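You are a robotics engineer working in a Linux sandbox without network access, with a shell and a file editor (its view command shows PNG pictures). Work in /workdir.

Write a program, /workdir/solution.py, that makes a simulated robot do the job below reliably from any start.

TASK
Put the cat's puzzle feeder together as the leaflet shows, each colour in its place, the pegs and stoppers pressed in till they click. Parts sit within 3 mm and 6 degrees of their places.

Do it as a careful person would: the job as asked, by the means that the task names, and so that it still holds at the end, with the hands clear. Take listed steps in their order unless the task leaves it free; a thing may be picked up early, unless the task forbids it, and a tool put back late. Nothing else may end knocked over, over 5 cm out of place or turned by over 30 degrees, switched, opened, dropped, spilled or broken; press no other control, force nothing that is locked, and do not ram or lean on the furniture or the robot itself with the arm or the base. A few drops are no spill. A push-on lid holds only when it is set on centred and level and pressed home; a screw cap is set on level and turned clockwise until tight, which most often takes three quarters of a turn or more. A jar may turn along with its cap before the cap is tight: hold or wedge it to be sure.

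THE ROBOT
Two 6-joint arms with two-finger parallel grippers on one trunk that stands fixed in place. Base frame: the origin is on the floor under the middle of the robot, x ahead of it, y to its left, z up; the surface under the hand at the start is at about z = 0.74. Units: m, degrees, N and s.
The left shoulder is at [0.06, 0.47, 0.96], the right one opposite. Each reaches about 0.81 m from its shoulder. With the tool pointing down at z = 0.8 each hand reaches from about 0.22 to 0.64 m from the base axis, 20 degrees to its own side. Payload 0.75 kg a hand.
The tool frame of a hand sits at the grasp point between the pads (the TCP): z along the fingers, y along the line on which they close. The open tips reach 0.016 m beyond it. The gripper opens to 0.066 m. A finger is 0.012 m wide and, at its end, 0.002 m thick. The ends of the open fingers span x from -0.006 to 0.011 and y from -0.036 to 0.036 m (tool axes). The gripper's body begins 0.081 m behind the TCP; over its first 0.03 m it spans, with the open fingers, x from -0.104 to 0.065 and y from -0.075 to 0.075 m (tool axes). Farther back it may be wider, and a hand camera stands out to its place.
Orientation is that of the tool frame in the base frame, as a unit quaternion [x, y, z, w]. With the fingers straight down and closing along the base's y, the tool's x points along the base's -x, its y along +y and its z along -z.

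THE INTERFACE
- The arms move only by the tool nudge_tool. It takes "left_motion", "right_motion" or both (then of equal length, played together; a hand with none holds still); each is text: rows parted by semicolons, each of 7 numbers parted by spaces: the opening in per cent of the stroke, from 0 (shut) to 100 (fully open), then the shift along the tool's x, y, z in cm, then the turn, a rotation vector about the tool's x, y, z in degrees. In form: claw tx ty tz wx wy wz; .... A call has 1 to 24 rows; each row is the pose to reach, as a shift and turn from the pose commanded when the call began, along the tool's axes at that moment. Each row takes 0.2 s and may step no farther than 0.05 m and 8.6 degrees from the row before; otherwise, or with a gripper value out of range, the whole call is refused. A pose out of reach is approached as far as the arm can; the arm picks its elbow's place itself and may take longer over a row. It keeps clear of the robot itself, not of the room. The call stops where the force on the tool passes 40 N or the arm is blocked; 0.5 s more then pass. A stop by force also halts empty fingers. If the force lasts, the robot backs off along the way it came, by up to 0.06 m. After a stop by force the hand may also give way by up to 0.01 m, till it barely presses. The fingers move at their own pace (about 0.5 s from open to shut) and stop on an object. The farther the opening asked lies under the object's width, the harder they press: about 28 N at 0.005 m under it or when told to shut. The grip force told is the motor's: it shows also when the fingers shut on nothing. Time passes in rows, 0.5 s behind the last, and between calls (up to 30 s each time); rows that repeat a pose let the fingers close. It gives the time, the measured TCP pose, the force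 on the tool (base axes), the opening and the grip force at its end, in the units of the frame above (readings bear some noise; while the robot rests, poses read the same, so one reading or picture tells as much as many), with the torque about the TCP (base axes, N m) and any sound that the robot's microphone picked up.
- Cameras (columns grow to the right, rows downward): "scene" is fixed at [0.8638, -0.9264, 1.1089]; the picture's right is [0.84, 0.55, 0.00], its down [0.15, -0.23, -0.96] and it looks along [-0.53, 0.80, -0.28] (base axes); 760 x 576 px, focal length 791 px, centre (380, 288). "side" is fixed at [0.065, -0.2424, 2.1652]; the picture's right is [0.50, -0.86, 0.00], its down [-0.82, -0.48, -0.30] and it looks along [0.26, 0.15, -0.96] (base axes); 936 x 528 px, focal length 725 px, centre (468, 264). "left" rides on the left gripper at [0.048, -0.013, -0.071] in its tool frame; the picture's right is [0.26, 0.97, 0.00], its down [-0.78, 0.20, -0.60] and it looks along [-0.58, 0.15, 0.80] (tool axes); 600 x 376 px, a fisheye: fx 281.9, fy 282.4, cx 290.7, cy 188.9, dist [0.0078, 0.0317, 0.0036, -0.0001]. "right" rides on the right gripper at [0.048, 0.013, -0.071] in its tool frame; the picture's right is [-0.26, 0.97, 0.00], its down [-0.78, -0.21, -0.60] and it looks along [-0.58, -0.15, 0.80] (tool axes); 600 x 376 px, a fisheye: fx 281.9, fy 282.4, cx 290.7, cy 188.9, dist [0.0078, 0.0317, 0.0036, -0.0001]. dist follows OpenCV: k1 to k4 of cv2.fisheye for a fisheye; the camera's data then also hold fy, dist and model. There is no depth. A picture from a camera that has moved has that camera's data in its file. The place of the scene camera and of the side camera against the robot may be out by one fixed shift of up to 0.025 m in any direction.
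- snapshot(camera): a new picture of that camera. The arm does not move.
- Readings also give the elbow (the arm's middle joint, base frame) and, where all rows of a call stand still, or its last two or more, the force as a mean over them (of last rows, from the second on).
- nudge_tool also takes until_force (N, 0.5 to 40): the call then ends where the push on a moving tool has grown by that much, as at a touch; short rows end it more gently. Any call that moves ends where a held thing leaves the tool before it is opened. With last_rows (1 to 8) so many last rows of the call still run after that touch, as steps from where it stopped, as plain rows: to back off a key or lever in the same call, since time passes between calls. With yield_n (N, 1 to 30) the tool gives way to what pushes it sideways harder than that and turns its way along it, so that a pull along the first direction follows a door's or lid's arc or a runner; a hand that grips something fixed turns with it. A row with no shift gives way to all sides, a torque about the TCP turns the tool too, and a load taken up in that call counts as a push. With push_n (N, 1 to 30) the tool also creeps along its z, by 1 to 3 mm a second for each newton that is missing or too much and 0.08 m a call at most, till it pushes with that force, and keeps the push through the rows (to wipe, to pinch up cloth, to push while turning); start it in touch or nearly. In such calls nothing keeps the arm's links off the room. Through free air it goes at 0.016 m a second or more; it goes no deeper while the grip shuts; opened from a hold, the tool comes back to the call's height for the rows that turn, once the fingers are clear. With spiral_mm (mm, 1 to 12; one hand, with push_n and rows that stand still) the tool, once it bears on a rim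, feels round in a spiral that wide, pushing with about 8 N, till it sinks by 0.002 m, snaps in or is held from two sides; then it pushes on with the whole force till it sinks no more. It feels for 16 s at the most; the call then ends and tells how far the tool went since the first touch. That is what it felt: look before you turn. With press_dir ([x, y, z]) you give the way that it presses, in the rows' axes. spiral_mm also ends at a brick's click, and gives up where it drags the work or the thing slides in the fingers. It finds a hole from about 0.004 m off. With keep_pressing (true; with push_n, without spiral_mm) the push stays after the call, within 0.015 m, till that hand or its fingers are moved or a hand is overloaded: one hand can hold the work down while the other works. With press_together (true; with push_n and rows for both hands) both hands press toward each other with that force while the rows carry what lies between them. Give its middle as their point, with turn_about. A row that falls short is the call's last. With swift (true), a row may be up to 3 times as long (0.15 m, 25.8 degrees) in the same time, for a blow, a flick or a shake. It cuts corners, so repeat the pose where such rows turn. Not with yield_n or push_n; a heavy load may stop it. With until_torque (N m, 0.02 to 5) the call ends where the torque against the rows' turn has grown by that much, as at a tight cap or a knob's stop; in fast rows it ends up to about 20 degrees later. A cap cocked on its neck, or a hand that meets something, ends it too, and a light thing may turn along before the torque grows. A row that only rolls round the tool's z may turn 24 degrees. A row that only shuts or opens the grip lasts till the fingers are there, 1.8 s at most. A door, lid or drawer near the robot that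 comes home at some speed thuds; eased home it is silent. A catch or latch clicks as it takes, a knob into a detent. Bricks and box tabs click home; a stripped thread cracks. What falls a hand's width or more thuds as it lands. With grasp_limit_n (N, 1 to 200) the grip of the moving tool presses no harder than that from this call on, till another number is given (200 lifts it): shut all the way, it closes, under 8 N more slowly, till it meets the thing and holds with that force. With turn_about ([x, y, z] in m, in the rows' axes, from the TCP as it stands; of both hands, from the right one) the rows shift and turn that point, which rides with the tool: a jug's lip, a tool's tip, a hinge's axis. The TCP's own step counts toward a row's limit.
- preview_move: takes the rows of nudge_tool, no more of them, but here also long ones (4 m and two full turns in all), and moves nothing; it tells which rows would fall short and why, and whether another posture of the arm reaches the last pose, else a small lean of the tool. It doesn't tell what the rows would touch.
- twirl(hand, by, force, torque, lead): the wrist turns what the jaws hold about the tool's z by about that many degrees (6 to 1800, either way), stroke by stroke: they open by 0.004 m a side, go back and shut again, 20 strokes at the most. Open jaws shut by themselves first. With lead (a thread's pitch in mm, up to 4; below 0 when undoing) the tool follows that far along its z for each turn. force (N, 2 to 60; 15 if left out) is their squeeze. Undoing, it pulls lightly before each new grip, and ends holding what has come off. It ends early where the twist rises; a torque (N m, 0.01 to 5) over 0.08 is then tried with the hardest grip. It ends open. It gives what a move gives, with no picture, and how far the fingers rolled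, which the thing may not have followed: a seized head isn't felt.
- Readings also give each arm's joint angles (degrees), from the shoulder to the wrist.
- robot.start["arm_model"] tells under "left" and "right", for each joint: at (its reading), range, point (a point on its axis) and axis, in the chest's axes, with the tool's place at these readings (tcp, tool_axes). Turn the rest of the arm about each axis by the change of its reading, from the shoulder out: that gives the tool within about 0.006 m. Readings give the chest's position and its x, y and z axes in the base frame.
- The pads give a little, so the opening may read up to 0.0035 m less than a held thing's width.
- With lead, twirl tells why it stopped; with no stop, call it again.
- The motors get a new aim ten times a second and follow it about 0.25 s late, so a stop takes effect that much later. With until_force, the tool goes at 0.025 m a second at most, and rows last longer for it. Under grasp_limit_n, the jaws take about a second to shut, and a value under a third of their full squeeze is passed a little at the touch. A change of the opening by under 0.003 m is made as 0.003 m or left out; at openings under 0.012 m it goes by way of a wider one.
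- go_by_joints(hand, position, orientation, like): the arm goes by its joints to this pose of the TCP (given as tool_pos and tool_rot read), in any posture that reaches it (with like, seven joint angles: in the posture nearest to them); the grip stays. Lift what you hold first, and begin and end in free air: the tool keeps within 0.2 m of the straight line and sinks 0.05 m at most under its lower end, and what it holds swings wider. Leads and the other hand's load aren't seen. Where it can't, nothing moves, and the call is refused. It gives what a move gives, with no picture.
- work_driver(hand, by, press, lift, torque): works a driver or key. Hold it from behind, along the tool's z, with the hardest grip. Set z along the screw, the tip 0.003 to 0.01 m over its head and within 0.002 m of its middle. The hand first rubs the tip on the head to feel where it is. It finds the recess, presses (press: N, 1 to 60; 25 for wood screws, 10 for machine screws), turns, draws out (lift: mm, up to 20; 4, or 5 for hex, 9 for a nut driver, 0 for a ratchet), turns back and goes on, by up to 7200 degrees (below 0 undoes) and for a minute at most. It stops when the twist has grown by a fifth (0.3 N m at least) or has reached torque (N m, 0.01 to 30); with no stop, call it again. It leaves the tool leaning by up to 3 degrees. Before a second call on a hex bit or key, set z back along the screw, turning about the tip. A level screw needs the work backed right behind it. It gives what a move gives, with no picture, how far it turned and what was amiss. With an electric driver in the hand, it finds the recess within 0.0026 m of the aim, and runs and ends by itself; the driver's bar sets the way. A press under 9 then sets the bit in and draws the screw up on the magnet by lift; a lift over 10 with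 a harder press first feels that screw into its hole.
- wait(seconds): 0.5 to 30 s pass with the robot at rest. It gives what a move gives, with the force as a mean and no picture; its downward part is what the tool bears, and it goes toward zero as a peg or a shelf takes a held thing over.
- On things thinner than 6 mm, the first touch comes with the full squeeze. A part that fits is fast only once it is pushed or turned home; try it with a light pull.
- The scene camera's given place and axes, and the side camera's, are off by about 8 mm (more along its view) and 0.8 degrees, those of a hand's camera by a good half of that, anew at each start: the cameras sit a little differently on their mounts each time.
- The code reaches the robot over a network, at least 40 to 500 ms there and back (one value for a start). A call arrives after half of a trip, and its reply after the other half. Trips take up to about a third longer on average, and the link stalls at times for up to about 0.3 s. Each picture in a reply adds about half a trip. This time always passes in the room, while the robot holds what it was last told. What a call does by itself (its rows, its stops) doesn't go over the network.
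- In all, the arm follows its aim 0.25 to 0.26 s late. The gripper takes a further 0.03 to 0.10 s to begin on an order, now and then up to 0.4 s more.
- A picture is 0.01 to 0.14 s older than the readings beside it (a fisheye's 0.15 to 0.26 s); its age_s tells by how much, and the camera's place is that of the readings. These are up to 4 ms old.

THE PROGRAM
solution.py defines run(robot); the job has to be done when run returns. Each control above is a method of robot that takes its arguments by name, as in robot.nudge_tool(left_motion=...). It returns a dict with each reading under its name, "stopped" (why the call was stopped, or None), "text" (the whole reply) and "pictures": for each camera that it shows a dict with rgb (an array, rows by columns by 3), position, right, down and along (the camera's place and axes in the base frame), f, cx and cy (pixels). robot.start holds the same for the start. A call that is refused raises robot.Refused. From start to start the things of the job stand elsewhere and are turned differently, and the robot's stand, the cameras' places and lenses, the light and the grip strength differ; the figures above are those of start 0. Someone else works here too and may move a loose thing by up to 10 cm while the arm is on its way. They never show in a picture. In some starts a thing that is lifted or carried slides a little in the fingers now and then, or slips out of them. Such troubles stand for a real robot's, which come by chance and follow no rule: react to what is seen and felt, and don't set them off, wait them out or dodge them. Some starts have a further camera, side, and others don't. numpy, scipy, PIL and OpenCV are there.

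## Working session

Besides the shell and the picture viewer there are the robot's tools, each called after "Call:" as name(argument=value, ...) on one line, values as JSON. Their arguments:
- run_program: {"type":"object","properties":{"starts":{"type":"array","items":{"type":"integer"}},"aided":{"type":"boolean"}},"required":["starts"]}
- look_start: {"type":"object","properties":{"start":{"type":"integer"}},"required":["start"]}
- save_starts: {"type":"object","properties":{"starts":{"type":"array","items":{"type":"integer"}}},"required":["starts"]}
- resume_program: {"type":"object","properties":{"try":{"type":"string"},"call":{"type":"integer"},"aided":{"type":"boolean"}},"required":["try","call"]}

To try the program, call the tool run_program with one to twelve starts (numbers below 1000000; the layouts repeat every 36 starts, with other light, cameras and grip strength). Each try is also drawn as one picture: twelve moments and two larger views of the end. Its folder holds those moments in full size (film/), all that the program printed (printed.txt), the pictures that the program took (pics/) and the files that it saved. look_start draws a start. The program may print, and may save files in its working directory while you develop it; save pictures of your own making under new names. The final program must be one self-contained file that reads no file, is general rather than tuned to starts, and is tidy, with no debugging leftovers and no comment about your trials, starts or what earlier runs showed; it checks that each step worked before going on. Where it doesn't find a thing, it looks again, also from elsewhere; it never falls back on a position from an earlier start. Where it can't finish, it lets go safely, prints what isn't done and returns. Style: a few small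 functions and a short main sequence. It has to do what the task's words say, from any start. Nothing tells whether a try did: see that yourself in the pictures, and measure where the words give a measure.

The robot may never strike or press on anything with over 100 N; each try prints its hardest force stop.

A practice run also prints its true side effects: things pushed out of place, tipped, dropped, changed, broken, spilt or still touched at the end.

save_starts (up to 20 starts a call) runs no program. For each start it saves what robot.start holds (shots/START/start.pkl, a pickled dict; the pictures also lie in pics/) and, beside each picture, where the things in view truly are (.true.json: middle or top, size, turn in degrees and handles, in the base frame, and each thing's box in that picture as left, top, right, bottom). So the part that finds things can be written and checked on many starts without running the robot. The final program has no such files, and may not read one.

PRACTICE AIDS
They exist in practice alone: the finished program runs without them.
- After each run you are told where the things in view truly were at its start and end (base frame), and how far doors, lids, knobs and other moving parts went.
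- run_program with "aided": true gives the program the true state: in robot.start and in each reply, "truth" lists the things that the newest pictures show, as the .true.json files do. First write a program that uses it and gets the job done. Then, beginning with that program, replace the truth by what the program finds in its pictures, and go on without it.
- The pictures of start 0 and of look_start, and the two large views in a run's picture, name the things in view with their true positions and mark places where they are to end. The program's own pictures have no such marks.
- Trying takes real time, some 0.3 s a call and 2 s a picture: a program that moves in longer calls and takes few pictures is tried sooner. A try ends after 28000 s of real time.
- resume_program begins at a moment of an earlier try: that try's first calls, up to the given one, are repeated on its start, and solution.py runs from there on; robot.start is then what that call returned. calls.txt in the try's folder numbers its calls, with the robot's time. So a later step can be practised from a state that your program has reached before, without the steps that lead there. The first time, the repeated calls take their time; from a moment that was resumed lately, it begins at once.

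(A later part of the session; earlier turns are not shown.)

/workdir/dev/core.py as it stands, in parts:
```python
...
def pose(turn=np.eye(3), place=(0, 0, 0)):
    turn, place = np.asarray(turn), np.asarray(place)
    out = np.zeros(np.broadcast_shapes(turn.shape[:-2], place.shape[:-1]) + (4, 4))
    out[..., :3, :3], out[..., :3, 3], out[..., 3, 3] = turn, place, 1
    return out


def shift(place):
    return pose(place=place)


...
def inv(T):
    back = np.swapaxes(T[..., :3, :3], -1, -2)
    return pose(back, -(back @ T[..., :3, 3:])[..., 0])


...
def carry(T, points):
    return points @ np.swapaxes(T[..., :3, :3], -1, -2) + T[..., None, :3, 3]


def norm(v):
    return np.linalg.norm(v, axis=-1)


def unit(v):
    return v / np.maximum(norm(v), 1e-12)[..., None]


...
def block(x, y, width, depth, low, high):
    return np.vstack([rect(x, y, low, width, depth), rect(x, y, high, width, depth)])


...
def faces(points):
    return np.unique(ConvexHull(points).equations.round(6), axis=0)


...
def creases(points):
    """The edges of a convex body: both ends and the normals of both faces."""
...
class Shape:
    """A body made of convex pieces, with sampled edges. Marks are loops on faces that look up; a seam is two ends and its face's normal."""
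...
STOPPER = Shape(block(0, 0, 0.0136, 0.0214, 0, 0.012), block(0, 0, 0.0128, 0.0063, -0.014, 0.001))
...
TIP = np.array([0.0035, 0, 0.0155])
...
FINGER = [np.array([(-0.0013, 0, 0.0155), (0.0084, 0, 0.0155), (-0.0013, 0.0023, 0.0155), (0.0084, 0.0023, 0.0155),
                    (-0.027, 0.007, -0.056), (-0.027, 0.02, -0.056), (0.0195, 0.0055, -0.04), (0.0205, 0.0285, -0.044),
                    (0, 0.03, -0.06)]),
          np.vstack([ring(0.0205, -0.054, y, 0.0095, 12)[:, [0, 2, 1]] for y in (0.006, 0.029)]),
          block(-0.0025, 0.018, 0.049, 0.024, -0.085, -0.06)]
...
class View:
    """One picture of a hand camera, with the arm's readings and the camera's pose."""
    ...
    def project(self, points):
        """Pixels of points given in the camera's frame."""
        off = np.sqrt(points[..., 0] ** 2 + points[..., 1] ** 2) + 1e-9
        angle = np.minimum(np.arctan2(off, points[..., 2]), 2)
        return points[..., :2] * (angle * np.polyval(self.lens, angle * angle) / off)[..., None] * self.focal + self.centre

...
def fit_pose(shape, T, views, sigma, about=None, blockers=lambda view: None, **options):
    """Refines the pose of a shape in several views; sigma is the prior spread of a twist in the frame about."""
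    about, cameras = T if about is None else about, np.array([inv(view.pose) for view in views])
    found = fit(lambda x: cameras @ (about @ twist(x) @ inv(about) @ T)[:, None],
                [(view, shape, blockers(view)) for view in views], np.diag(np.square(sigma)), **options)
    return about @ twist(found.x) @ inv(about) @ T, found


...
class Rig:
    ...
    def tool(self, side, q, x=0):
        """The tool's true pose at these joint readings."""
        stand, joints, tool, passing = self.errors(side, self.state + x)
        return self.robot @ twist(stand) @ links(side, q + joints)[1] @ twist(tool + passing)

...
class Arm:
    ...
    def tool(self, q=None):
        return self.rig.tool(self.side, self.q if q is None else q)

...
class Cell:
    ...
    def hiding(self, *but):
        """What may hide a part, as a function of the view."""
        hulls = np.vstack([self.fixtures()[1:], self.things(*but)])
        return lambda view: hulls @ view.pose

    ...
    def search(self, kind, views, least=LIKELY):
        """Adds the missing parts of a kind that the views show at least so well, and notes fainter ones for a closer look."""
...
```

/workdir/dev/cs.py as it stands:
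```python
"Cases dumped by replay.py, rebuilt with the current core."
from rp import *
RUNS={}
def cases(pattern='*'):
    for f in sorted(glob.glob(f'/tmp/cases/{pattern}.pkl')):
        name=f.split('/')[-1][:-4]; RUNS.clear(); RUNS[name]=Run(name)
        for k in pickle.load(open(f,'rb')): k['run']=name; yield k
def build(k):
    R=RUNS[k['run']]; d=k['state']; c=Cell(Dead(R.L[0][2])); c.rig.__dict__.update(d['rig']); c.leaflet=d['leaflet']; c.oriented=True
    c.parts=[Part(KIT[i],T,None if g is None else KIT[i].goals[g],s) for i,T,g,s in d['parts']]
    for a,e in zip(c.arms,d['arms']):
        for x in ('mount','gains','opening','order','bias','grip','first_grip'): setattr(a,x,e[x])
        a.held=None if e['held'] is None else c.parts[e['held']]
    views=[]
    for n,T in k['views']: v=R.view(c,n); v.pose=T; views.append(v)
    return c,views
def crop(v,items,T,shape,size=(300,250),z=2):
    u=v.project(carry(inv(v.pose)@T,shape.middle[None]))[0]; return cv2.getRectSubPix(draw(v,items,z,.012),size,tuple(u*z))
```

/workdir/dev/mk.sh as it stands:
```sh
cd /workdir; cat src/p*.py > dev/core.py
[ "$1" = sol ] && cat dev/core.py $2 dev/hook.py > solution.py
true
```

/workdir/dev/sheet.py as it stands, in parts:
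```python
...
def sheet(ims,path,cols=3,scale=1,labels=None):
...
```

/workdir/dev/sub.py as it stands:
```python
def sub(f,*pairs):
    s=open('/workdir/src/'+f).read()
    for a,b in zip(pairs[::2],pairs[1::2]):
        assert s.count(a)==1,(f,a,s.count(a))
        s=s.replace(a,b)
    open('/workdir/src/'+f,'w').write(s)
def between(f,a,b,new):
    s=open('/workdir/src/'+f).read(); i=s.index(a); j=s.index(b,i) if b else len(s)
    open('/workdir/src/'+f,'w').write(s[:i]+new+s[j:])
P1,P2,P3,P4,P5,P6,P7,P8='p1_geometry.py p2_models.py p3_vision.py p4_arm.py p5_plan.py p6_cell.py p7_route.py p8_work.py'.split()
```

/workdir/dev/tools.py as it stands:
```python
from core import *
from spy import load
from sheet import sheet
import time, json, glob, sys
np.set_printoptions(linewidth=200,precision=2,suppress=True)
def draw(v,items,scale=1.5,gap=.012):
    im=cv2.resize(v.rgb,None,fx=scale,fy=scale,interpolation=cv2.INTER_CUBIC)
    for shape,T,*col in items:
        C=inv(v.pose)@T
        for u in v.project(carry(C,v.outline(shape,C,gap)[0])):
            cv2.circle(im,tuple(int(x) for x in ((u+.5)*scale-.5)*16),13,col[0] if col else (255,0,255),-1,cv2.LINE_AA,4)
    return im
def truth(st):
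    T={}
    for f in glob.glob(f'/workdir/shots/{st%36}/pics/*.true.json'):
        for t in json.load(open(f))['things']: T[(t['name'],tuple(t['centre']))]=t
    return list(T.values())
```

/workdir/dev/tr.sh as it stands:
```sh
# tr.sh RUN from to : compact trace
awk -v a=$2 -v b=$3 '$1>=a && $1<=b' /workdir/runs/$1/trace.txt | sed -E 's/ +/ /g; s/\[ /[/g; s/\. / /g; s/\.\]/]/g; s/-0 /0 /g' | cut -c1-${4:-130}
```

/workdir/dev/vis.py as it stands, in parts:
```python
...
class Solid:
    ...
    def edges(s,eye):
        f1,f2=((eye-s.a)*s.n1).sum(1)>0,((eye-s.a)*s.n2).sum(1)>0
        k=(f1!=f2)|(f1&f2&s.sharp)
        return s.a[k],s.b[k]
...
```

View /workdir/pics/a.png

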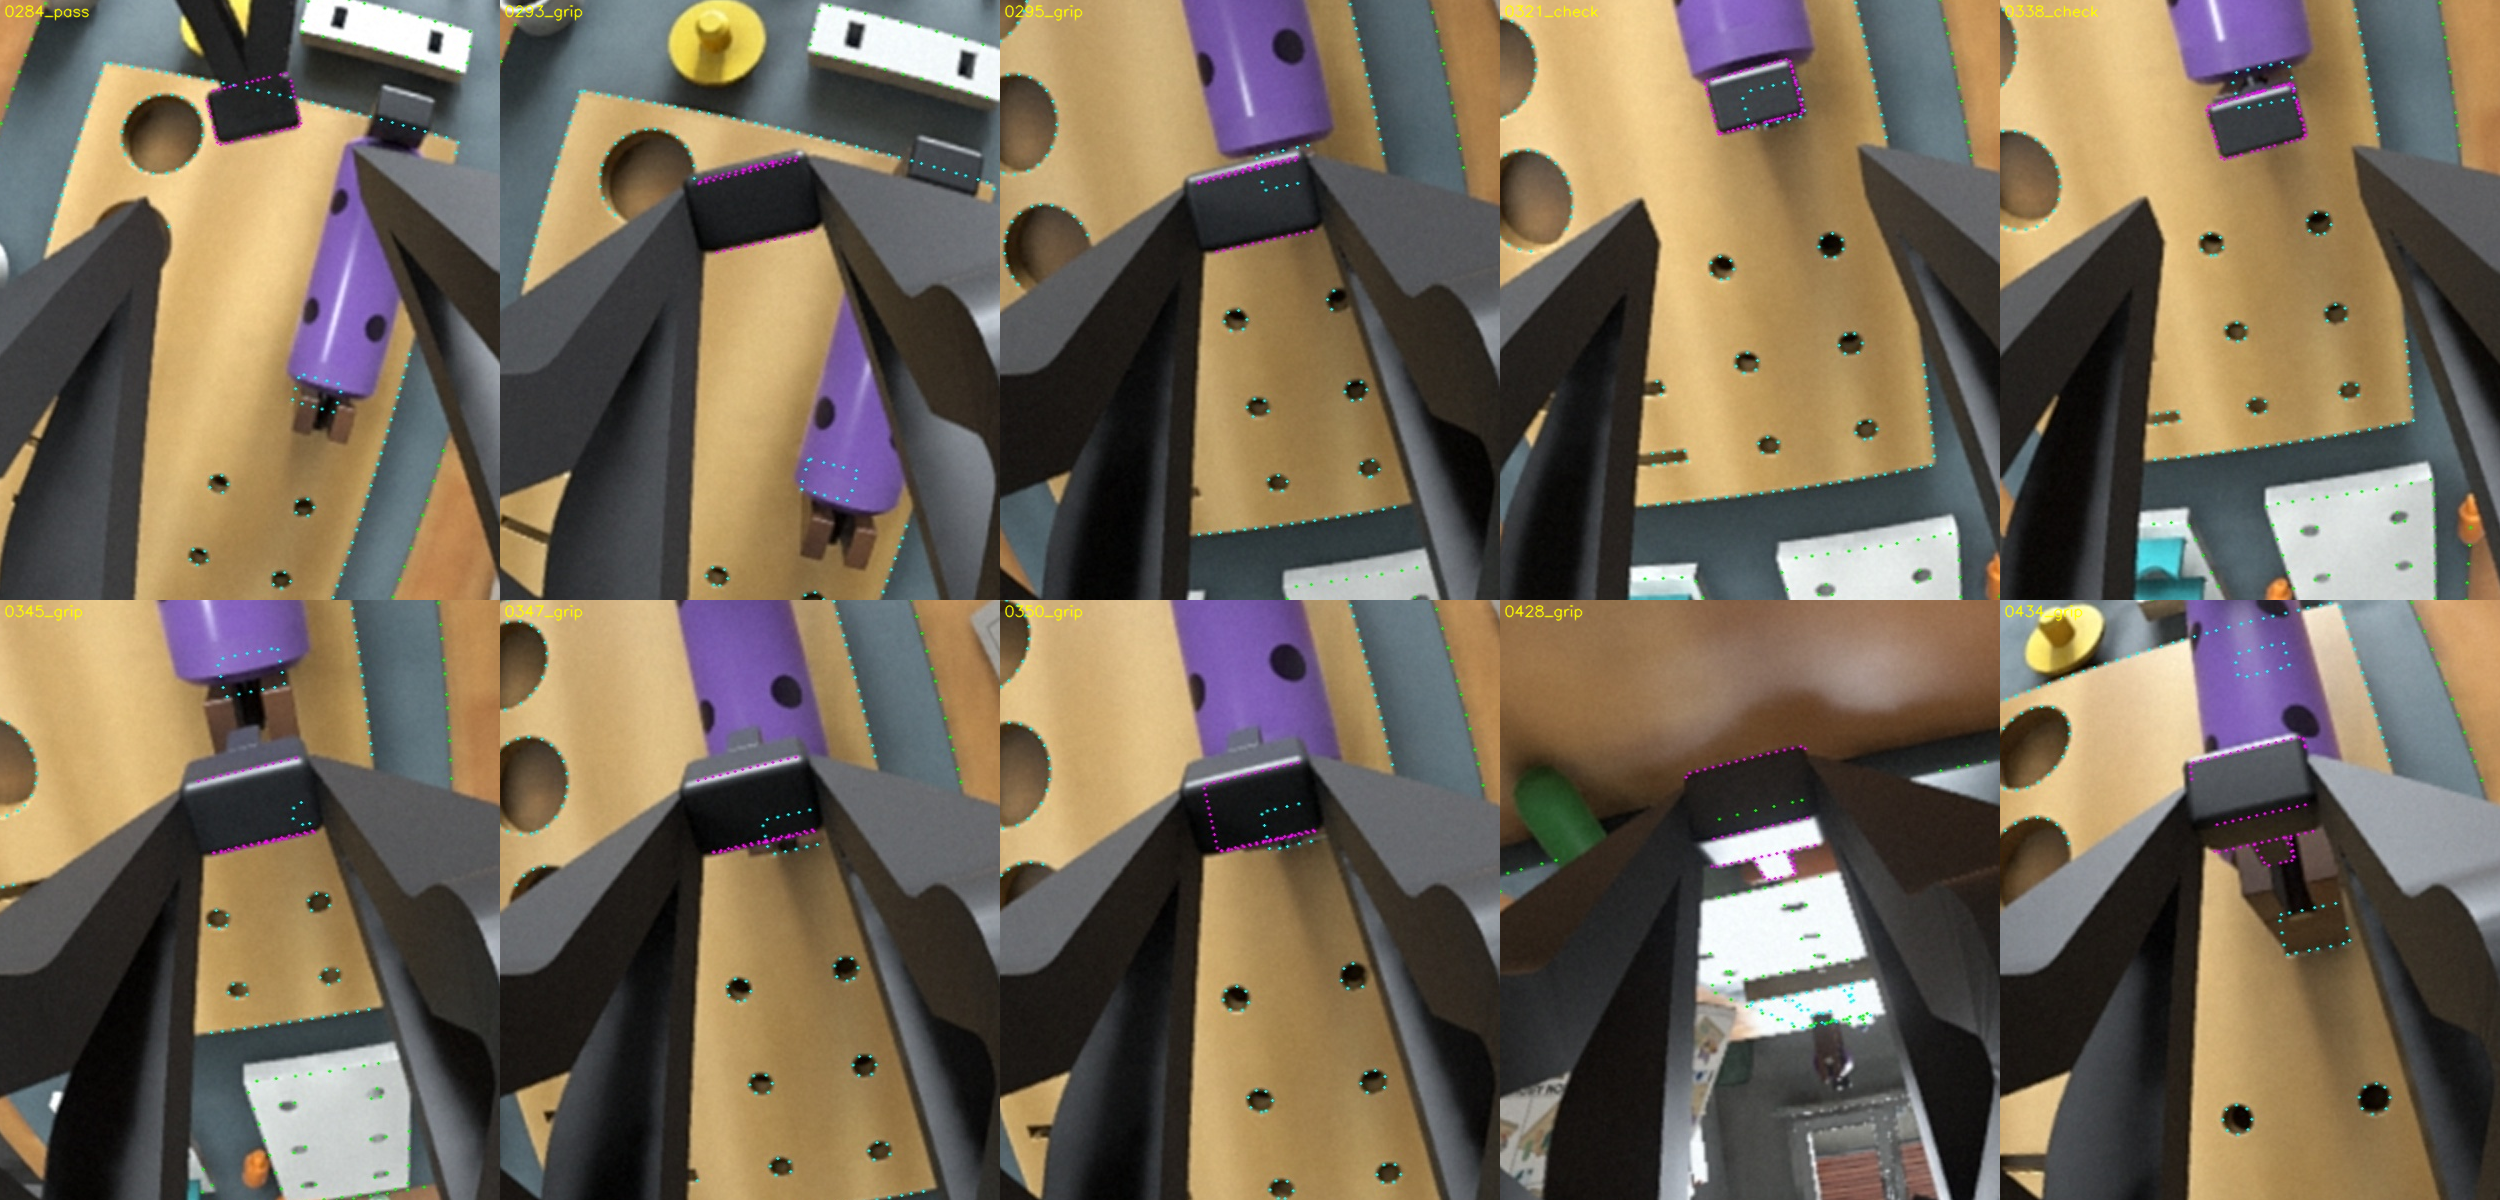

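```bash
cd /workdir/dev; sed -n 60,181p ../src/p1_geometry.py; ls /tmp/cases; cat /tmp/rp_4*.txt | tail; cat replay.py
```

```text
    return T[0, 3], T[1, 3], np.arctan2(T[1, 0], T[0, 0])


def inv(T):
    back = np.swapaxes(T[..., :3, :3], -1, -2)
    return pose(back, -(back @ T[..., :3, 3:])[..., 0])


def twist(x):
    x = np.array(x, float)
    return pose(Rotation.from_rotvec(x[..., 3:]).as_matrix(), x[..., :3])


def untwist(T):
    return np.concatenate([T[..., :3, 3], Rotation.from_matrix(T[..., :3, :3]).as_rotvec()], -1)


def carry(T, points):
    return points @ np.swapaxes(T[..., :3, :3], -1, -2) + T[..., None, :3, 3]


def norm(v):
    return np.linalg.norm(v, axis=-1)


def unit(v):
    return v / np.maximum(norm(v), 1e-12)[..., None]


def grid(*axes):
    return np.stack(np.meshgrid(*axes, indexing="ij"), -1).reshape(-1, len(axes))


def ring(x, y, z, radius, n=32):
    angle = np.arange(n) * 2 * np.pi / n
    return np.c_[x + radius * np.cos(angle), y + radius * np.sin(angle), np.full(n, z)]


def rect(x, y, z, width, depth):
    return np.array([[x + i * width / 2, y + j * depth / 2, z] for i, j in ((-1, -1), (1, -1), (1, 1), (-1, 1))])


def block(x, y, width, depth, low, high):
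    return np.vstack([rect(x, y, low, width, depth), rect(x, y, high, width, depth)])


def lathe(*profile):
    return np.vstack([ring(0, 0, z, radius * 1.003) for radius, z in profile])


def faces(points):
    return np.unique(ConvexHull(points).equations.round(6), axis=0)


def outside(planes, points):
    """How far each point lies outside each convex body: (bodies, points)."""
    return (planes[..., :3] @ points.T + planes[..., 3:]).max(-2)


def hidden(eye, points, planes, grow=0.0):
    """Which points lie behind any of the convex bodies, seen from the eye."""
    near = planes[..., :3] @ eye[:, None] + planes[..., 3:] - grow
    far = planes[..., :3] @ points.T + planes[..., 3:] - grow
    cross = near / (near - far + 1e-12)
    enter, leave = np.where(near >= far, cross, 0).max(-2), np.where(near < far, cross, 1).min(-2)
    return (np.maximum(enter, 0) < np.minimum(leave, 1)).any(0)


def creases(points):
    """The edges of a convex body: both ends and the normals of both faces."""
    hull = ConvexHull(points)
    normal = hull.equations[:, :3]
    return [(points[corner[k - 1]], points[corner[k - 2]], normal[i], normal[j])
            for i, corner in enumerate(hull.simplices) for k, j in enumerate(hull.neighbors[i])
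            if i < j and normal[i] @ normal[j] < 0.99999]


class Shape:
    """A body made of convex pieces, with sampled edges. Marks are loops on faces that look up; a seam is two ends and its face's normal."""
    SIDES = np.vstack([ring(0, 0, 0, 1, 12), Z, -Z])

    def __init__(self, *pieces, marks=(), seams=(), edged=True, step=0.0015):
        self.corners = np.vstack(pieces)
        self.middle = (self.corners.min(0) + self.corners.max(0)) / 2
        self.radius, self.flip = norm(self.corners - self.middle).max(), shift(2 * self.middle) @ spin(0, np.pi)
        self.hulls = np.array([np.c_[self.SIDES, -(piece @ self.SIDES.T).max(0)] for piece in pieces])
        self.pieces = [faces(piece)[None] for piece in pieces if edged]
        edges = [edge for piece in pieces if edged for edge in creases(piece)]
        edges += [(a, b, Z, Z) for loop in marks for a, b in zip(loop, np.roll(loop, -1, 0))] + [(*seam, seam[2]) for seam in seams]
        a, b, left, right = map(np.array, zip(*edges))
        count = np.ceil(norm(b - a) / step).astype(int)
        i = np.repeat(np.arange(len(a)), count)
        along = (np.concatenate([np.arange(n) for n in count]) + 0.5) / count[i]
        points = a[i] + along[:, None] * (b - a)[i]
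        mark = (left == right).all(1)[i]
        keep = np.ones(len(i), bool)
        for piece, sign in product(self.pieces, (1, -1)):
            keep &= mark | (outside(piece, points + sign * 1e-4 * unit(left - right)[i])[0] > -1e-6)
        i = i[keep]
        self.points, self.along, self.left, self.right = points[keep], unit(b - a)[i], left[i], right[i]
        self.length = (norm(b - a) / count)[i]
        self.mark, picks = mark[keep], [0]
        for _ in range(39):
            picks.append(norm(self.points[:, None] - self.points[picks]).min(1).argmax())
        self.samples = self.points[picks]
        self.sharp = self.mark | ((self.left * self.right).sum(1) < 0.6)

    def outline(self, eye, gap):
        """Edge points seen from the eye, about gap radians apart: places, directions and how plain they should be."""
        sight = eye - self.points
        left, right = (sight * self.left).sum(1) > 0, (sight * self.right).sum(1) > 0
        i = np.flatnonzero((left != right) | (left & self.sharp))
        run = np.cumsum(self.length[i] * norm(np.cross(sight[i], self.along[i])) / norm(sight[i]) ** 2)
        i = i[np.diff(run // gap, prepend=-1) > 0]
        for piece in self.pieces:
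            i = i[~hidden(eye, self.points[i], piece, -2e-4)]
        return self.points[i], self.along[i], np.where((left != right) | self.mark, 1, 0.3)[i]

    def bounds(self, T):
        return self.hulls @ inv(T)


022_start363.pkl
022_start395.pkl
023_start397.pkl
023_start401.pkl
023_start411.pkl
023_start412.pkl
023_start416.pkl
023_start418.pkl
023_start424.pkl
023_start431.pkl
"replay.py RUN SRC : re-executes a logged run and dumps each recheck / check_hold case to /tmp/cases/RUN.pkl"
import sys,os,glob,pickle,types,time,numpy as np,cv2
from spy import load
name,src=sys.argv[1:3]; D='/workdir/runs/'+name; L=load(D+'/log.pkl')
files=sorted((f for f in glob.glob(D+'/pics/*.png')),key=lambda f:int(f.split('/')[-1].split('_')[0])); first=[f for f in files if f.split('/')[-1].startswith('000')]; files=files[len(first):]
M=types.ModuleType('old'); sys.modules['old']=M; G=M.__dict__
exec(''.join(open(f).read() for f in sorted(glob.glob(f'/workdir/dev/{src}/p*.py'))),G)
class End(BaseException): pass
class Fake:
    class Refused(Exception): pass
    def __init__(s):
        s.n=0; s.k=0; s.start=dict(L[0][2]); s.start['pictures']={c:dict(p,rgb=cv2.imread([f for f in first if c in f.split('/')[-1]][0])[...,::-1].copy()) for c,p in s.start['pictures'].items()}
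    def __getattr__(s,m):
        def call(**k):
            if s.n+1>=len(L): raise End('end')
            a,b,r=L[s.n+1]
            def same(x,y):
                if isinstance(x,str) and x[:1] in '0123456789': x,y=(np.array(t.replace(';',' ').split(),float) for t in (x,y)); return x.shape==y.shape and abs(x-y).max()<.3
                return x==y if isinstance(x,str) else np.allclose(x,y,atol=.003 if m!='go_by_joints' or np.size(x)!=7 else .5)
            if a!=m or set(k)!=set(b) or not all(same(k[x],b[x]) for x in k):
                s.bad=s.__dict__.get('bad',0)+1
                if s.bad>3: raise End('diverged')
                raise s.Refused('no way there')
            s.n+=1; s.bad=0; r=dict(r)
            if m=='snapshot': r['pictures']={k['camera']:dict(r['pictures'][k['camera']],rgb=cv2.imread(files[s.k])[...,::-1].copy(),n=s.n)}; s.k+=1
            return r
        return call
R=Fake(); C=[]; K=G['KIT']
def state(c):
    return dict(n=R.n,rig={k:(v.copy() if k!='spread' else v.astype(np.float32)) for k,v in c.rig.__dict__.items()},leaflet=c.leaflet,parts=[(K.index(p.kind),p.pose,None if p.goal is None else [g is p.goal for g in p.kind.goals].index(True),p.score) for p in c.parts],
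        arms=[dict(mount=a.mount,gains=a.gains,opening=a.opening,order=a.order,bias=a.bias,grip=a.grip,first_grip=a.first_grip,held=c.parts.index(a.held) if a.held else None) for a in c.arms])
orc,och,ow=G['recheck'],G['check_hold'],G['Cell'].watch
def recheck(c,p,views):
    s=state(c); i=c.parts.index(p); b=orc(c,p,views); f=sys._getframe(2).f_code.co_name
    C.append(dict(what='recheck',by=f,state=s,part=i,kind=K.index(p.kind),views=[(v.picture['n'],v.pose) for v in views],pose=b.pose,score=b.score,n=R.n)); return b
def watch(c,a): R.view=ow(c,a); return R.view
def check_hold(c,a,*w):
    g,f=a.grip,a.first_grip; och(c,a,*w); s=state(c)
    C.append(dict(what='hold',by=sys._getframe(1).f_code.co_name,state=s,arm=c.arms.index(a),kind=K.index(a.held.kind),views=[(R.view.picture['n'],R.view.pose)],before=g,first=f,grip=a.grip,wary=bool(w and w[0]),n=R.n))
G['recheck'],G['check_hold'],G['Cell'].watch=recheck,check_hold,watch
try: G['run'](R); why='done'
except End as e: why=str(e)
os.makedirs('/tmp/cases',exist_ok=True); pickle.dump(C,open(f'/tmp/cases/{name}.pkl','wb')); print(name,why,R.n,len(L),len(C),'cpu %.0f'%time.process_time())
```

```bash
cd /workdir/dev; sh tr.sh 024_start433 150 680 150 | grep -v ' at \[' | head -100; sleep 200; cat /tmp/rp_4*.txt; pgrep -af replay
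```

```text
 151 slant right 40 deg heading 176
 154 slant left 39 deg heading 5
 154 recheck 0.75 [1.1 0.3]
 154 ===== stopper [-15 60 93]
 154 plan stopper [-183.2 137 5.6] up [1 0 -0] left w21 o37 lean 36 c0.0 doubt 0.0 (False,)
 156 recheck 0.78 [1.2 1.3]
 161 closed w20.9 miss [1.1 -0.7 -0.3 0 0.2 -0.1]
 163 grip 29/58 w20.9 [-2.6 0 2.5 0 -2.4 0.1] slid 0.36 reg 114/135
 163 place GOAL [11.7 -86.1 93 ] cost 1.3 rest 0.0 lean -58 q [43 38 91 79 46 64]
 165 grip 50/57 w20.9 [0.1 0 0 0 -0.1 -0.1] slid -0.03 reg 269/281
 168 grip 40/57 w20.9 [0 0 0 0 -0.1 0.1] slid 0.04 reg 256/267
 204 let_go w20.9
 207 recheck 0.64 [3 5.5]
 207 push_home
 224 plan stopper [8.7 -85.5 91.9] up [0.1 0 1 ] right w21 o37 lean 5 c0.0 doubt 0.0 (False,)
 226 recheck 0.54 [1.2 2.2]
 231 closed w20.9 miss [0.5 -0.4 1.7 0.1 0.1 -0.2]
 233 grip 34/54 w20.9 [-0.7 0 -0.3 0 0 0 ] slid 0.02 reg 302/312
 233 place GOAL [11.9 -86.1 93 ] cost 1.4 rest 0.0 lean 0 q [56 44 60 -1 75 -25]
 235 grip 32/54 w20.9 [0 0 0 0 0 -0] slid 0.05 reg 297/311
 238 grip 35/54 w20.9 [0 0 0 0 0 0] slid -0.03 reg 300/318
 249 TEXT heard: snap
 252 let_go w20.9
 254 DONE stopper 100
 254 ===== stopper [-135 60 93]
 254 plan stopper [-73.6 164.5 -1.3] up [0 1 0] left* w16 o32 lean 31 c3.4 doubt 0.0 (False,)
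 257 recheck 0.60 [0.3 1.3]
 262 closed w13.0 miss [1.6 0.1 1.3 0.2 0.4 0.1]
 264 grip 1/45 w13.0 [0 0 0 0 0 0] slid 0.35 reg 61/61
 264 place spot [-90 -141 10.7] cost 1.5 rest 10.7 lean 31 q [71 43 87 -35 64 114]
 266 grip 1/45 w13.0 [0 0 0 0 0 -0] slid 0.50 reg 153/173
 272 let_go w13.0
 275 recheck 0.59 [5.9 36.7]
 275 plan stopper [-95.2 -138.6 8.5] up [0 0.9 0.4] right w14 o30 lean 24 c0.0 doubt 0.0 (False,)
 279 recheck 0.62 [2.5 21.6]
 285 recheck 0.68 [2.7 21.4]
 285 TROUBLE the stopper lies otherwise
 285 recover
 285 plan stopper [-93.8 -138.8 10.7] up [0 1 -0] right w14 o30 lean 15 c0.0 doubt 0.4 (False,)
 289 recheck 0.64 [0.2 2.4]
 294 closed w13.0 miss [-0.1 0.2 0.8 0 0.2 -0.3]
 296 grip 25/54 w13.0 [-0.9 0 1.2 0 -0.1 0.1] slid 0.28 reg 184/188
 296 place spot [511 60 -1.3] cost 0.2 rest 7.8 lean 15 q [-14 38 94 17 52 -116]
 299 grip 34/50 w13.0 [-0.1 0 -0.4 0 0.6 0 ] slid 0.10 reg 52/57
 305 let_go w13.0
 308 look [105 31] [137 86] base moved [0 0 0]
 308 recheck 0.72 [1.1 3.7]
 308 plan stopper [511 60.4 -1.5] up [0 1 0.1] right w14 o30 lean 47 c0.0 doubt 0.4 (False,)
 310 recheck 0.72 [1.6 3.8]
 315 closed w13.0 miss [1.2 1.4 1.1 -0.2 0.1 -0.1]
 317 grip 15/39 w13.0 [0 0 1.1 0 21.1 0 ] slid 0.39 reg 97/101
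 317 place GOAL [130.7 -104.7 93 ] cost 0.8 rest 3.0 lean -19 q [42 30 86 14 75 46]
 319 grip 25/34 w13.0 [0 0 -0.1 0 0.1 0 ] slid 0.04 reg 321/324
 322 grip 18/34 w13.0 [-2.1 0 3.3 0 -0.4 0 ] slid 0.27 reg 314/317
 335 grip 27/32 w13.0 [0 0 -0.1 0 0 0 ] slid -0.03 reg 311/314
 348 grip 19/32 w13.0 [2.1 0 -3.8 0 2.9 0 ] slid 0.18 reg 317/321
 361 grip 27/33 w13.0 [0 0 0 0 0 0] slid -0.03 reg 313/317
 374 grip 26/33 w13.0 [0 0 0 0 0 -0] slid 0.00 reg 313/316
 387 grip 27/33 w13.0 [0 0 0 0 0 0] slid 0.00 reg 313/317
 400 grip 27/33 w13.0 [0 0 0 0 0 -0] slid 0.01 reg 314/317
 413 grip 28/33 w13.0 [0 0 0 0 0 0] slid -0.05 reg 312/315
 423 TROUBLE the stopper won't go in
 423 recover
 425 grip 25/33 w13.0 [0 0 0 0 0 0] slid -0.00 reg 319/322
 425 place last [510.5 60 1.6] cost 0.1 rest 200.0 lean 15 q [-14 37 94 17 53 -116]
 427 grip 15/33 w13.0 [-1.5 0 1.8 0 -17.6 0 ] slid 0.26 reg 53/59
 433 let_go w13.0
 436 recheck 0.67 [12.7 28 ]
 436 plan stopper [521.3 59.6 -5 ] up [0 0.9 0.5] right w14 o30 lean 39 c0.0 doubt 0.8 (False,)
 438 look [70 23] [111 51] base moved [0 0 -0]
 438 recheck 0.70 [2.8 1.7]
 443 closed w13.0 miss [1.3 0.6 0.6 -0.1 0 0.1]
 445 grip 16/31 w13.0 [-0.4 0 -2.7 0 -6 0 ] slid 0.35 reg 71/75
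 445 place GOAL [130 -104.6 93 ] cost 2.2 rest 3.0 lean -26 q [40 34 82 18 80 43]
 447 grip 25/30 w13.0 [0 0 -0.1 0 0 0 ] slid 0.03 reg 297/306
 450 grip 23/30 w13.0 [0 0 0 0 0 0] slid 0.03 reg 294/297
 457 grip 23/30 w13.0 [0 0 0 0 0 0] slid 0.06 reg 292/297
 464 grip 23/30 w13.0 [-2.2 0 2.4 0 -2.9 0 ] slid 0.11 reg 293/298
 477 grip 22/25 w13.0 [0 0 0 0 0 0] slid -0.03 reg 286/293
 490 grip 23/25 w13.0 [0 0 0 0 0 -0] slid -0.03 reg 289/295
 503 grip 21/25 w13.0 [0 0 0 0 0 -0] slid 0.08 reg 287/296
 516 grip 22/25 w13.0 [0 0 0 0 0 -0] slid 0.00 reg 287/294
 529 grip 23/25 w13.0 [0 0 0 0 0 0] slid -0.03 reg 286/295
 539 TROUBLE the stopper won't go in
 539 recover
 541 grip 23/25 w13.0 [0 0 0 0 0 0] slid -0.03 reg 292/303
 541 place last [510.7 60 0.3] cost 0.1 rest 200.0 lean 15 q [-14 38 94 17 53 -116]
 543 grip 2/24 w13.0 [1.8 0 2.3 0 -0.1 0 ] slid 0.60 reg 50/59
 549 let_go w13.0
 552 recheck 0.57 [11.7 46 ]
 552 plan stopper [521.5 62.1 -1.3] up [0 1 0] right w14 o30 lean 45 c0.0 doubt 1.2 (False,)
 554 recheck 0.70 [1.9 0.2]
 559 closed w13.0 miss [0 -0.2 0.5 0.1 0 -0.1]
 561 grip 17/40 w13.0 [-0.5 -0.1 -0.2 0 0.1 0 ] slid 0.26 reg 83/91
 561 place GOAL [129.9 -104.7 93 ] cost 2.4 rest 3.0 lean -45 q [35 45 70 29 98 39]
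 563 grip 13/40 w13.0 [0.2 0 1.2 0 12.5 0 ] slid 0.35 reg 213/216
 566 grip 26/32 w13.0 [0 0 0 0 0.1 0 ] slid 0.00 reg 281/291
 573 grip 26/32 w13.0 [0 0 0 0 0 -0] slid 0.00 reg 282/291
 580 grip 25/32 w13.0 [0 0 0 0 0 0] slid 0.00 reg 282/291
 587 grip 25/32 w13.0 [0 0 0 0 0 0] slid 0.01 reg 283/293
```

```bash
cd /workdir/dev; cat rp.py | head -50; sleep 120; cat /tmp/rp_4*.txt; pgrep -af replay
```

```text
"Helpers to revisit a logged run."
from tools import *
import pickle, hooks, core
class Dead:
    def __init__(s,start): s.start=start
class Run:
    def __init__(s,name):
        s.dir=glob.glob('/workdir/runs/'+name)[0]; s.L=load(s.dir+'/log.pkl'); s.saves=sorted(glob.glob(s.dir+'/v/*.pkl'))
        s.snaps=[n for n,(m,k,r) in enumerate(s.L) if m=='snapshot']; s.files=sorted(f for f in glob.glob(s.dir+'/pics/*.png') if not f.split('/')[-1].startswith('000'))
        s.files.sort(key=lambda f:int(f.split('/')[-1].split('_')[0]))
    def picture(s,n):
        m,k,r=s.L[n]; p=dict(r['pictures'][k['camera']]); f=s.files[s.snaps.index(n)]; assert k['camera'] in f; p['rgb']=cv2.imread(f)[...,::-1].copy(); return p
    def readings(s,n):
        r={}
        for m,k,x in s.L[max(0,n-6):n+1]: r.update(x)
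        return r
    def cell(s,n,after=False):
        F=[f for f in s.saves if int(f.split('/')[-1][:4])<=n] or s.saves[:1]
        c=Cell(Dead(s.L[0][2])); hooks.restore(core.__dict__,c,s.saves[min(len(F),len(s.saves)-1)] if after else F[-1]); c.link.readings=s.readings(n); return c
    def view(s,c,n):
        c.link.readings=s.readings(n); arm=[a for a in c.arms if a.name==s.L[n][1]['camera']][0]; return View(s.picture(n),arm)
```

```bash
cd /workdir/dev; export OMP_NUM_THREADS=1 OPENBLAS_NUM_THREADS=1; cat > g1.py <<'E'
from cs import *
ims=[];lab=[]
for k in cases(sys.argv[1]):
    if k['kind']!=2 or k['what']!='hold' or k['by']!='take': continue
    c,views=build(k); v=views[0]; T=v.pose@inv(c.arms[k['arm']].mount)@k['before']
    u=v.project(carry(inv(v.pose)@T,STOPPER.middle[None]))[0]
    im=cv2.getRectSubPix(draw(v,[(STOPPER,T)],3,.03),(360,400),tuple(u*3)); im=(255*(im/255.)**.6).astype(np.uint8)
    ims+=[im]; lab+=['%s %d'%(k['run'][-3:],k['n'])]
    if len(ims)==18: break
sheet(ims,'/workdir/pics/a.png',6,labels=lab)
E
python g1.py '023*'; cat /tmp/rp_4*.txt
```

```text
(no output)
```

View /workdir/pics/a.png

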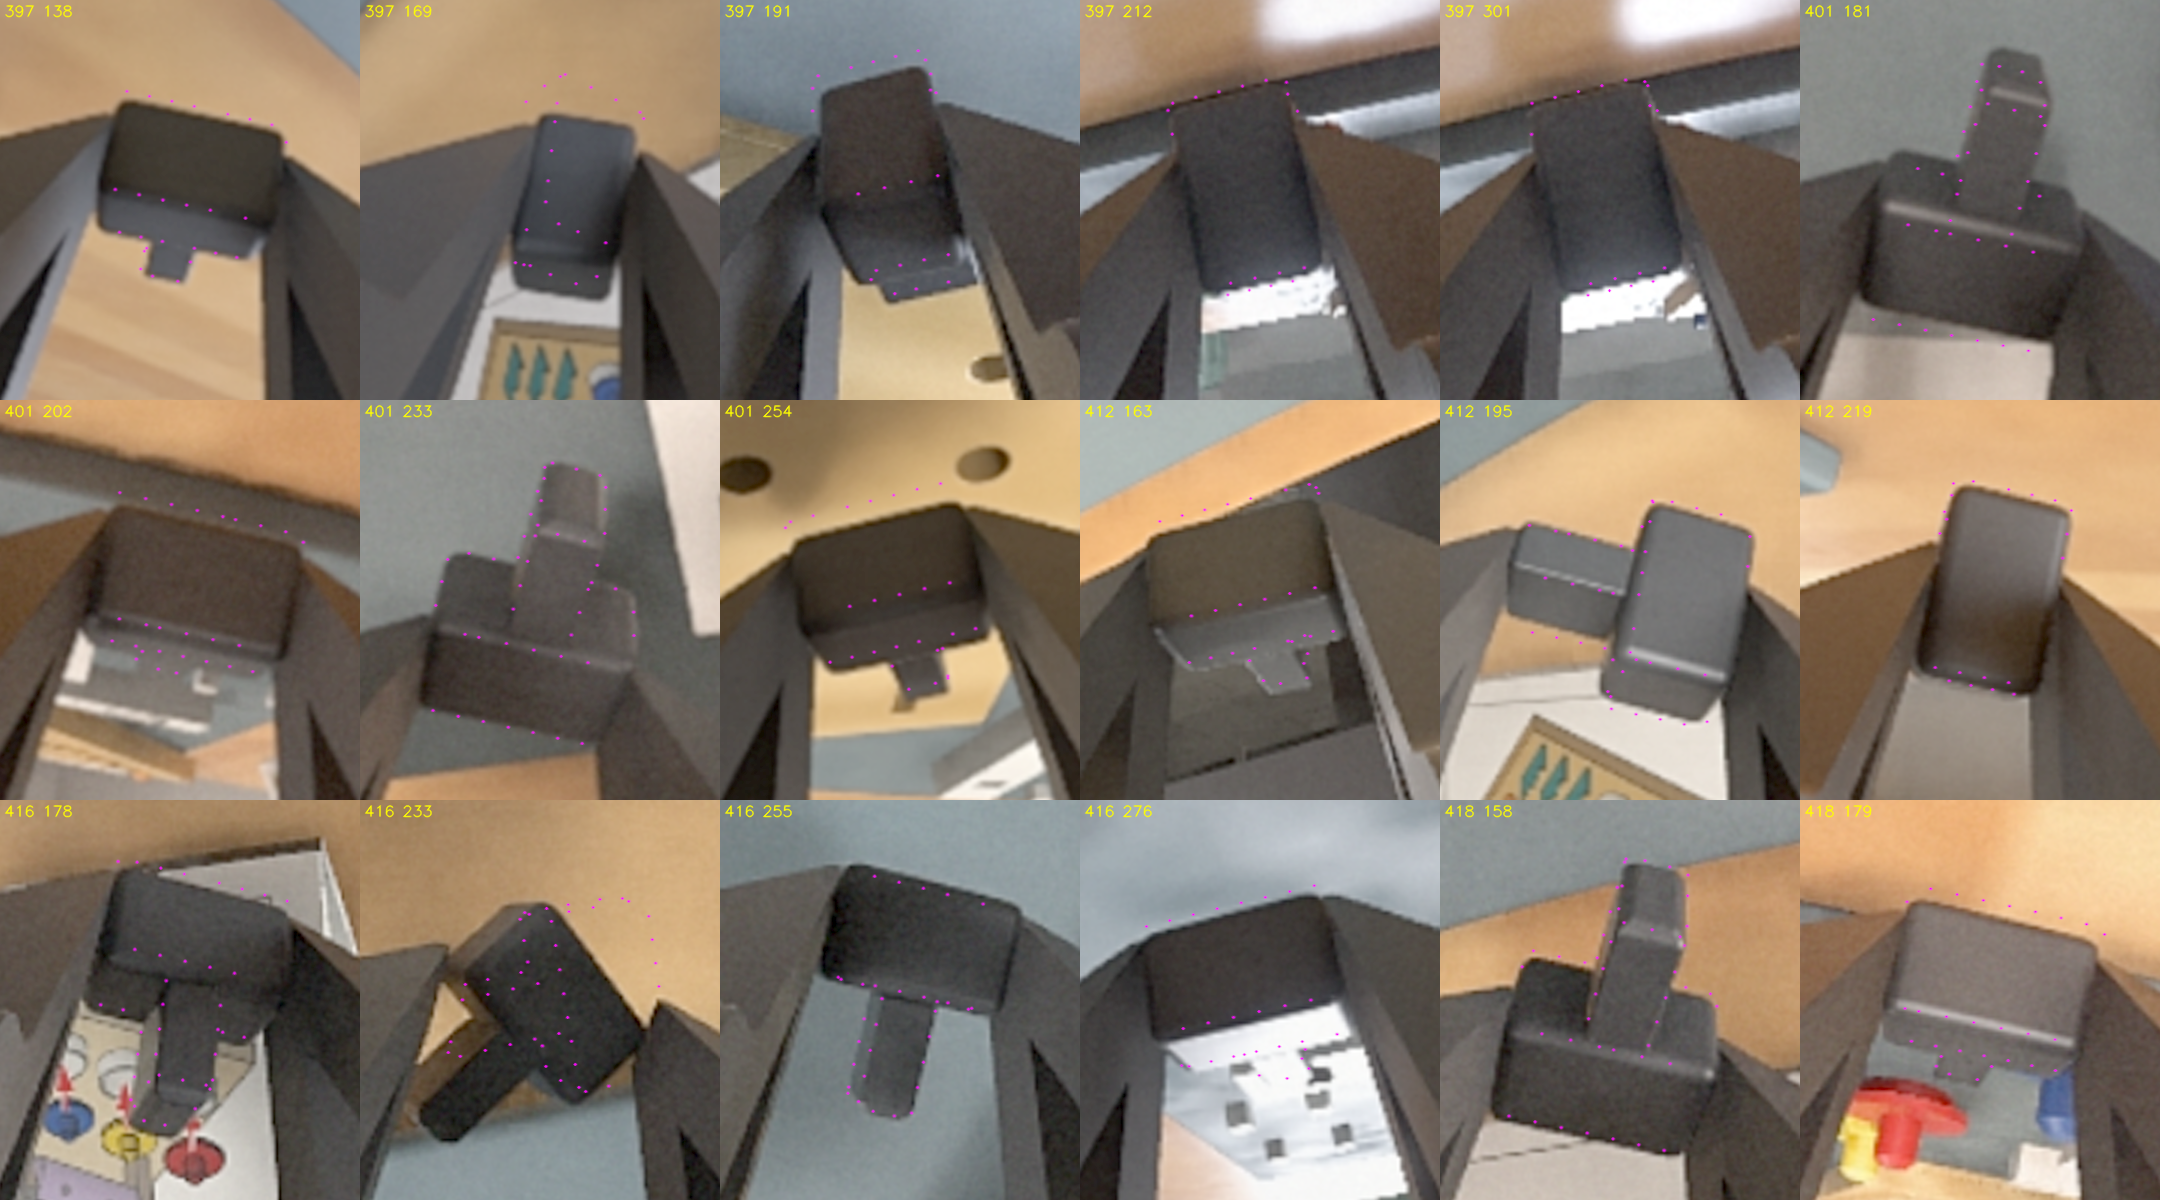

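```bash
cd /workdir/dev; cat > st2.py <<'E'
import glob,re,sys,numpy as np
out=[]
for f in sorted(glob.glob('/workdir/runs/0[12][0-9]_*/trace.txt')):
    n=int(f.split('/')[-2][:3])
    if n<19: continue
    kind=None; acc=np.zeros(6); pend=False
    for l in open(f):
        m=re.search(r'plan (\S+)',l)
        if m and 'plan' in l[:12]: kind=m.group(1)
        if kind!='stopper': continue
        V=lambda s:np.array(s.split(),float)
        if 'closed w' in l: acc=np.zeros(6); held=True
        if 'let_go' in l: ins=False
        m=re.search(r'grip (\d+)/(\d+) w([\d.]+) \[(.*?)\]',l)
        if m: acc+=V(m.group(4)); w=float(m.group(3))
        if 'place' in l: lean=re.search(r'lean (\S+)',l).group(1); ins='GOAL' in l
        if 'snap' in l and ins: pend=True
        elif pend and ' at [' in l:
            a=V(re.search(r'at \[(.*?)\]',l).group(1)); pend=False
            out.append((abs(acc[[0,2]]).sum(),f.split('/')[-2],l.split()[0],'w%.0f'%w,'lean',lean,'acc',acc[[0,2,4]].round(1),'at snap',a+[0,0,14]))
        elif pend: pend=False
out.sort(key=lambda o:-o[0])
for o in out[:26]: print(*o[1:])
z=np.array([o[-1] for o in out[26:]]); print(len(z),z.mean(0),z.std(0),np.sort(z[:,2]))
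E
python st2.py; cat /tmp/rp_4*.txt
```

```text
Traceback (most recent call last):
  File "/workdir/dev/st2.py", line 16, in <module>
    if 'place' in l: lean=re.search(r'lean (\S+)',l).group(1); ins='GOAL' in l
                          ^^^^^^^^^^^^^^^^^^^^^^^^^^^^^^^^
AttributeError: 'NoneType' object has no attribute 'group'
```

```bash
cd /workdir/dev; sed -i "s/if 'place' in l:/if '  place ' in l:/" st2.py; python st2.py; cat /tmp/rp_4*.txt
```

```text
021_start352 344 w21 lean -53 acc [-2.1 -1.   1.8] at snap [-0.6  0.  -0.7]
024_start455 162 w21 lean -61 acc [-1.4  1.6 -0.9] at snap [ 0.3  0.3 -1.9]
019_start292 250 w13 lean -60 acc [-1.9 -0.9 -2.4] at snap [ 0.9 -0.2  1. ]
023_start401 270 w21 lean -60 acc [-1.9 -0.7  0.1] at snap [0.2 0.6 1.6]
020_start309 312 w21 lean -40 acc [-1.7 -0.7  1.7] at snap [ 0.6 -0.2 -3.1]
023_start412 181 w21 lean -60 acc [-1.6 -0.6 -0.2] at snap [0.2 0.9 1.6]
021_start359 177 w21 lean -50 acc [-1.4 -0.7  0.3] at snap [0.1 0.8 0.9]
022_start382 257 w21 lean -45 acc [1.  1.1 1.8] at snap [-0.5  0.5  0.6]
020_start306 373 w13 lean -44 acc [-1.6 -0.4  0.6] at snap [ 0.   0.2 -0.1]
020_start319 260 w13 lean -44 acc [-1.8  0.2 -1.8] at snap [ 0.2 -1.8 -0.1]
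024_start452 309 w13 lean -30 acc [ 0.3  1.6 -0.1] at snap [0.1 0.1 0.4]
023_start410 323 w13 lean -46 acc [-1.  -0.8 -1.1] at snap [-0.5 -0.3 -2. ]
019_start301 228 w21 lean -59 acc [-1.2 -0.4  0.3] at snap [ 0.5  0.3 -0.6]
022_start375 267 w21 lean -53 acc [-1.6  0.   3.2] at snap [ 0.9  0.  -0.8]
020_start315 175 w21 lean -40 acc [-1.1 -0.5 -0.2] at snap [-0.2 -0.2  0.5]
022_start368 193 w21 lean 55 acc [ 1.4  0.1 -0.5] at snap [-1.1  1.   1.1]
019_start299 240 w21 lean -55 acc [-1.3 -0.2  1.2] at snap [ 0.7  0.1 -0.7]
021_start329 258 w21 lean -54 acc [-1.1 -0.4  1.1] at snap [ 0.1  0.1 -0.6]
021_start356 201 w21 lean -49 acc [-1.1 -0.4  0.7] at snap [ 0.4 -0.3  0.7]
021_start356 232 w21 lean -59 acc [-1.2 -0.3  0.9] at snap [ 0.   0.  -0.5]
021_start358 274 w13 lean -41 acc [-0.8 -0.7 -1. ] at snap [ 1.6 -0.2 -1.9]
022_start376 176 w21 lean -61 acc [-1.  -0.5 -1.1] at snap [ 0.6  0.2 -0.2]
024_start467 251 w21 lean -55 acc [-1.2 -0.3  0. ] at snap [-0.3  0.1  0.3]
019_start297 227 w21 lean -35 acc [-1.2 -0.2  5.3] at snap [ 1.3 -0.2  0.7]
020_start311 199 w21 lean -38 acc [-0.9 -0.5  2.3] at snap [ 0.6  0.1 -3.2]
020_start338 278 w13 lean -45 acc [-0.8 -0.6  0.8] at snap [ 0.5  0.5 -0.1]
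80 [-0.08     0.2725   0.19375] [0.57628118 0.46042779 1.17477059] [-2.9 -1.9 -1.7 -1.5 -1.5 -1.3 -1.2 -1.2 -1.1 -1.1 -1.1 -1.1 -1.1 -1.
 -1.  -0.7 -0.7 -0.7 -0.6 -0.5 -0.4 -0.4 -0.4 -0.3 -0.3 -0.3 -0.3 -0.3
 -0.3 -0.2 -0.1 -0.1  0.   0.   0.   0.   0.1  0.1  0.1  0.1  0.2  0.2
  0.3  0.3  0.4  0.4  0.4  0.4  0.4  0.5  0.5  0.5  0.5  0.6  0.6  0.6
  0.7  0.7  0.7  0.8  0.9  1.   1.   1.   1.   1.1  1.1  1.2  1.3  1.3
  1.5  1.5  1.7  1.7  1.9  1.9  1.9  2.   2.1  5.6]
```

```bash
cd /workdir/dev; export OMP_NUM_THREADS=1 OPENBLAS_NUM_THREADS=1; cat > e.py <<'E'
from sub import *
sub(P1,'''    """A body made of convex pieces, with sampled edges. Marks are loops on faces that look up; a seam is two ends and its face's normal."""''',
'''    """A body made of convex pieces, with sampled edges, which are rounded by each piece's fillet.
    Marks are loops on faces that look up; a seam is two ends and its face's normal."""''',
'''marks=(), seams=(), edged=True, step=0.0015):''','''marks=(), seams=(), fillets=0, edged=True, step=0.0015):''',
'''        edges = [edge for piece in pieces if edged for edge in creases(piece)]
        edges += [(a, b, Z, Z) for loop in marks for a, b in zip(loop, np.roll(loop, -1, 0))] + [(*seam, seam[2]) for seam in seams]
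        a, b, left, right = map(np.array, zip(*edges))
''','''        edges = [(*edge, fillet) for piece, fillet in zip(pieces, np.resize(fillets, len(pieces))) if edged for edge in creases(piece)]
        edges += [(a, b, Z, Z, 0) for loop in marks for a, b in zip(loop, np.roll(loop, -1, 0))] + [(*seam, seam[2], 0) for seam in seams]
        a, b, left, right, fillet = map(np.array, zip(*edges))
''',
'''        self.length = (norm(b - a) / count)[i]
''','''        self.length, self.fillet = (norm(b - a) / count)[i], fillet[i, None]
''',
'''        return self.points[i], self.along[i], np.where((left != right) | self.mark, 1, 0.3)[i]
''','''        rim, corner, grazing = (left != right)[i], self.left[i] + self.right[i], np.cross(sight[i], self.along[i])
        bulge = unit(np.where(rim[:, None], grazing * (grazing * corner).sum(1, keepdims=True) * 1e6, corner))
        return self.points[i] + self.fillet[i] * (bulge - corner), self.along[i], np.where(rim | self.mark[i], 1, 0.3)
''')
E
python e.py; sh mk.sh; cat /tmp/rp_4*.txt
cat > g2.py <<'E'
from cs import *
import core
D=[]
for k in cases(sys.argv[1]):
    if k['kind']!=2: continue
    if k['what']=='hold' and k['by'] in('take','lower'):
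        c,views=build(k); v=views[0]; arm=c.arms[k['arm']]; planes=faces(FINGER[0])@shift(-arm.width/2*Y)
        bare=View(v.picture,arm,False); bare.pose=v.pose; tool=v.pose@inv(arm.mount); fingers=np.array([planes,planes*[1,-1,1,1]])@arm.mount
        D.append(('h',[bare],tool@k['grip'],tool@shift(TIP),lambda _,f=fingers:f,np.array((1,.5,1,20,40,20))*1e-3))
    elif k['what']=='recheck' and k['score']>.6 and k['by']=='take':
        c,views=build(k); p=c.parts.pop(k['part']); D.append(('r',views,k['pose'],shift(carry(k['pose'],STOPPER.middle[None])[0]),c.hiding(),np.array((1,1,.5,20,20,40))*1e-3))
print(len(D),sum(d[0]=='h' for d in D))
def ev(p):
    w,l,h,tw,tt,tl,r1,r2=np.array(p)*1e-3
    S=Shape(block(0,0,w,l,0,h),block(0,0,tw,tt,-tl,.001),fillets=(r1,r2)); o={'h':[],'r':[]}
    for t,views,T,about,b,sig in D: o[t].append(fit_pose(S,T,views,sig,about,b,gap=.008,trust=.1)[1].share)
    return np.mean(o['h']),np.mean(o['r'])
for p in eval(sys.argv[2]): print(p,'%.3f %.3f'%ev(p),flush=True)
E
python g2.py '023*' '[(13.6,21.4,12,12.8,6.3,14,0,0),(14,22,12,13,6.4,14,1,.5),(14,22,12,13,6.4,14,1.5,.8),(14,22,12,13,6.4,14,2,1),(14,22,12,13,6.4,14,2.5,1)]'; cat /tmp/rp_4*.txt
```

```text
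Stopped: it didn't stay in place. Not done: stopper, tall peg, short peg, fence, well, red cover, yellow cover, blue cover
024_start447 done 1067 1068 137 cpu 228
65 45
(13.6, 21.4, 12, 12.8, 6.3, 14, 0, 0) 0.618 0.806
(14, 22, 12, 13, 6.4, 14, 1, 0.5) 0.571 0.777
(14, 22, 12, 13, 6.4, 14, 1.5, 0.8) 0.560 0.753
(14, 22, 12, 13, 6.4, 14, 2, 1) 0.533 0.715
(14, 22, 12, 13, 6.4, 14, 2.5, 1) 0.498 0.646
Stopped: it didn't stay in place. Not done: stopper, tall peg, short peg, fence, well, red cover, yellow cover, blue cover
024_start447 done 1067 1068 137 cpu 228
```

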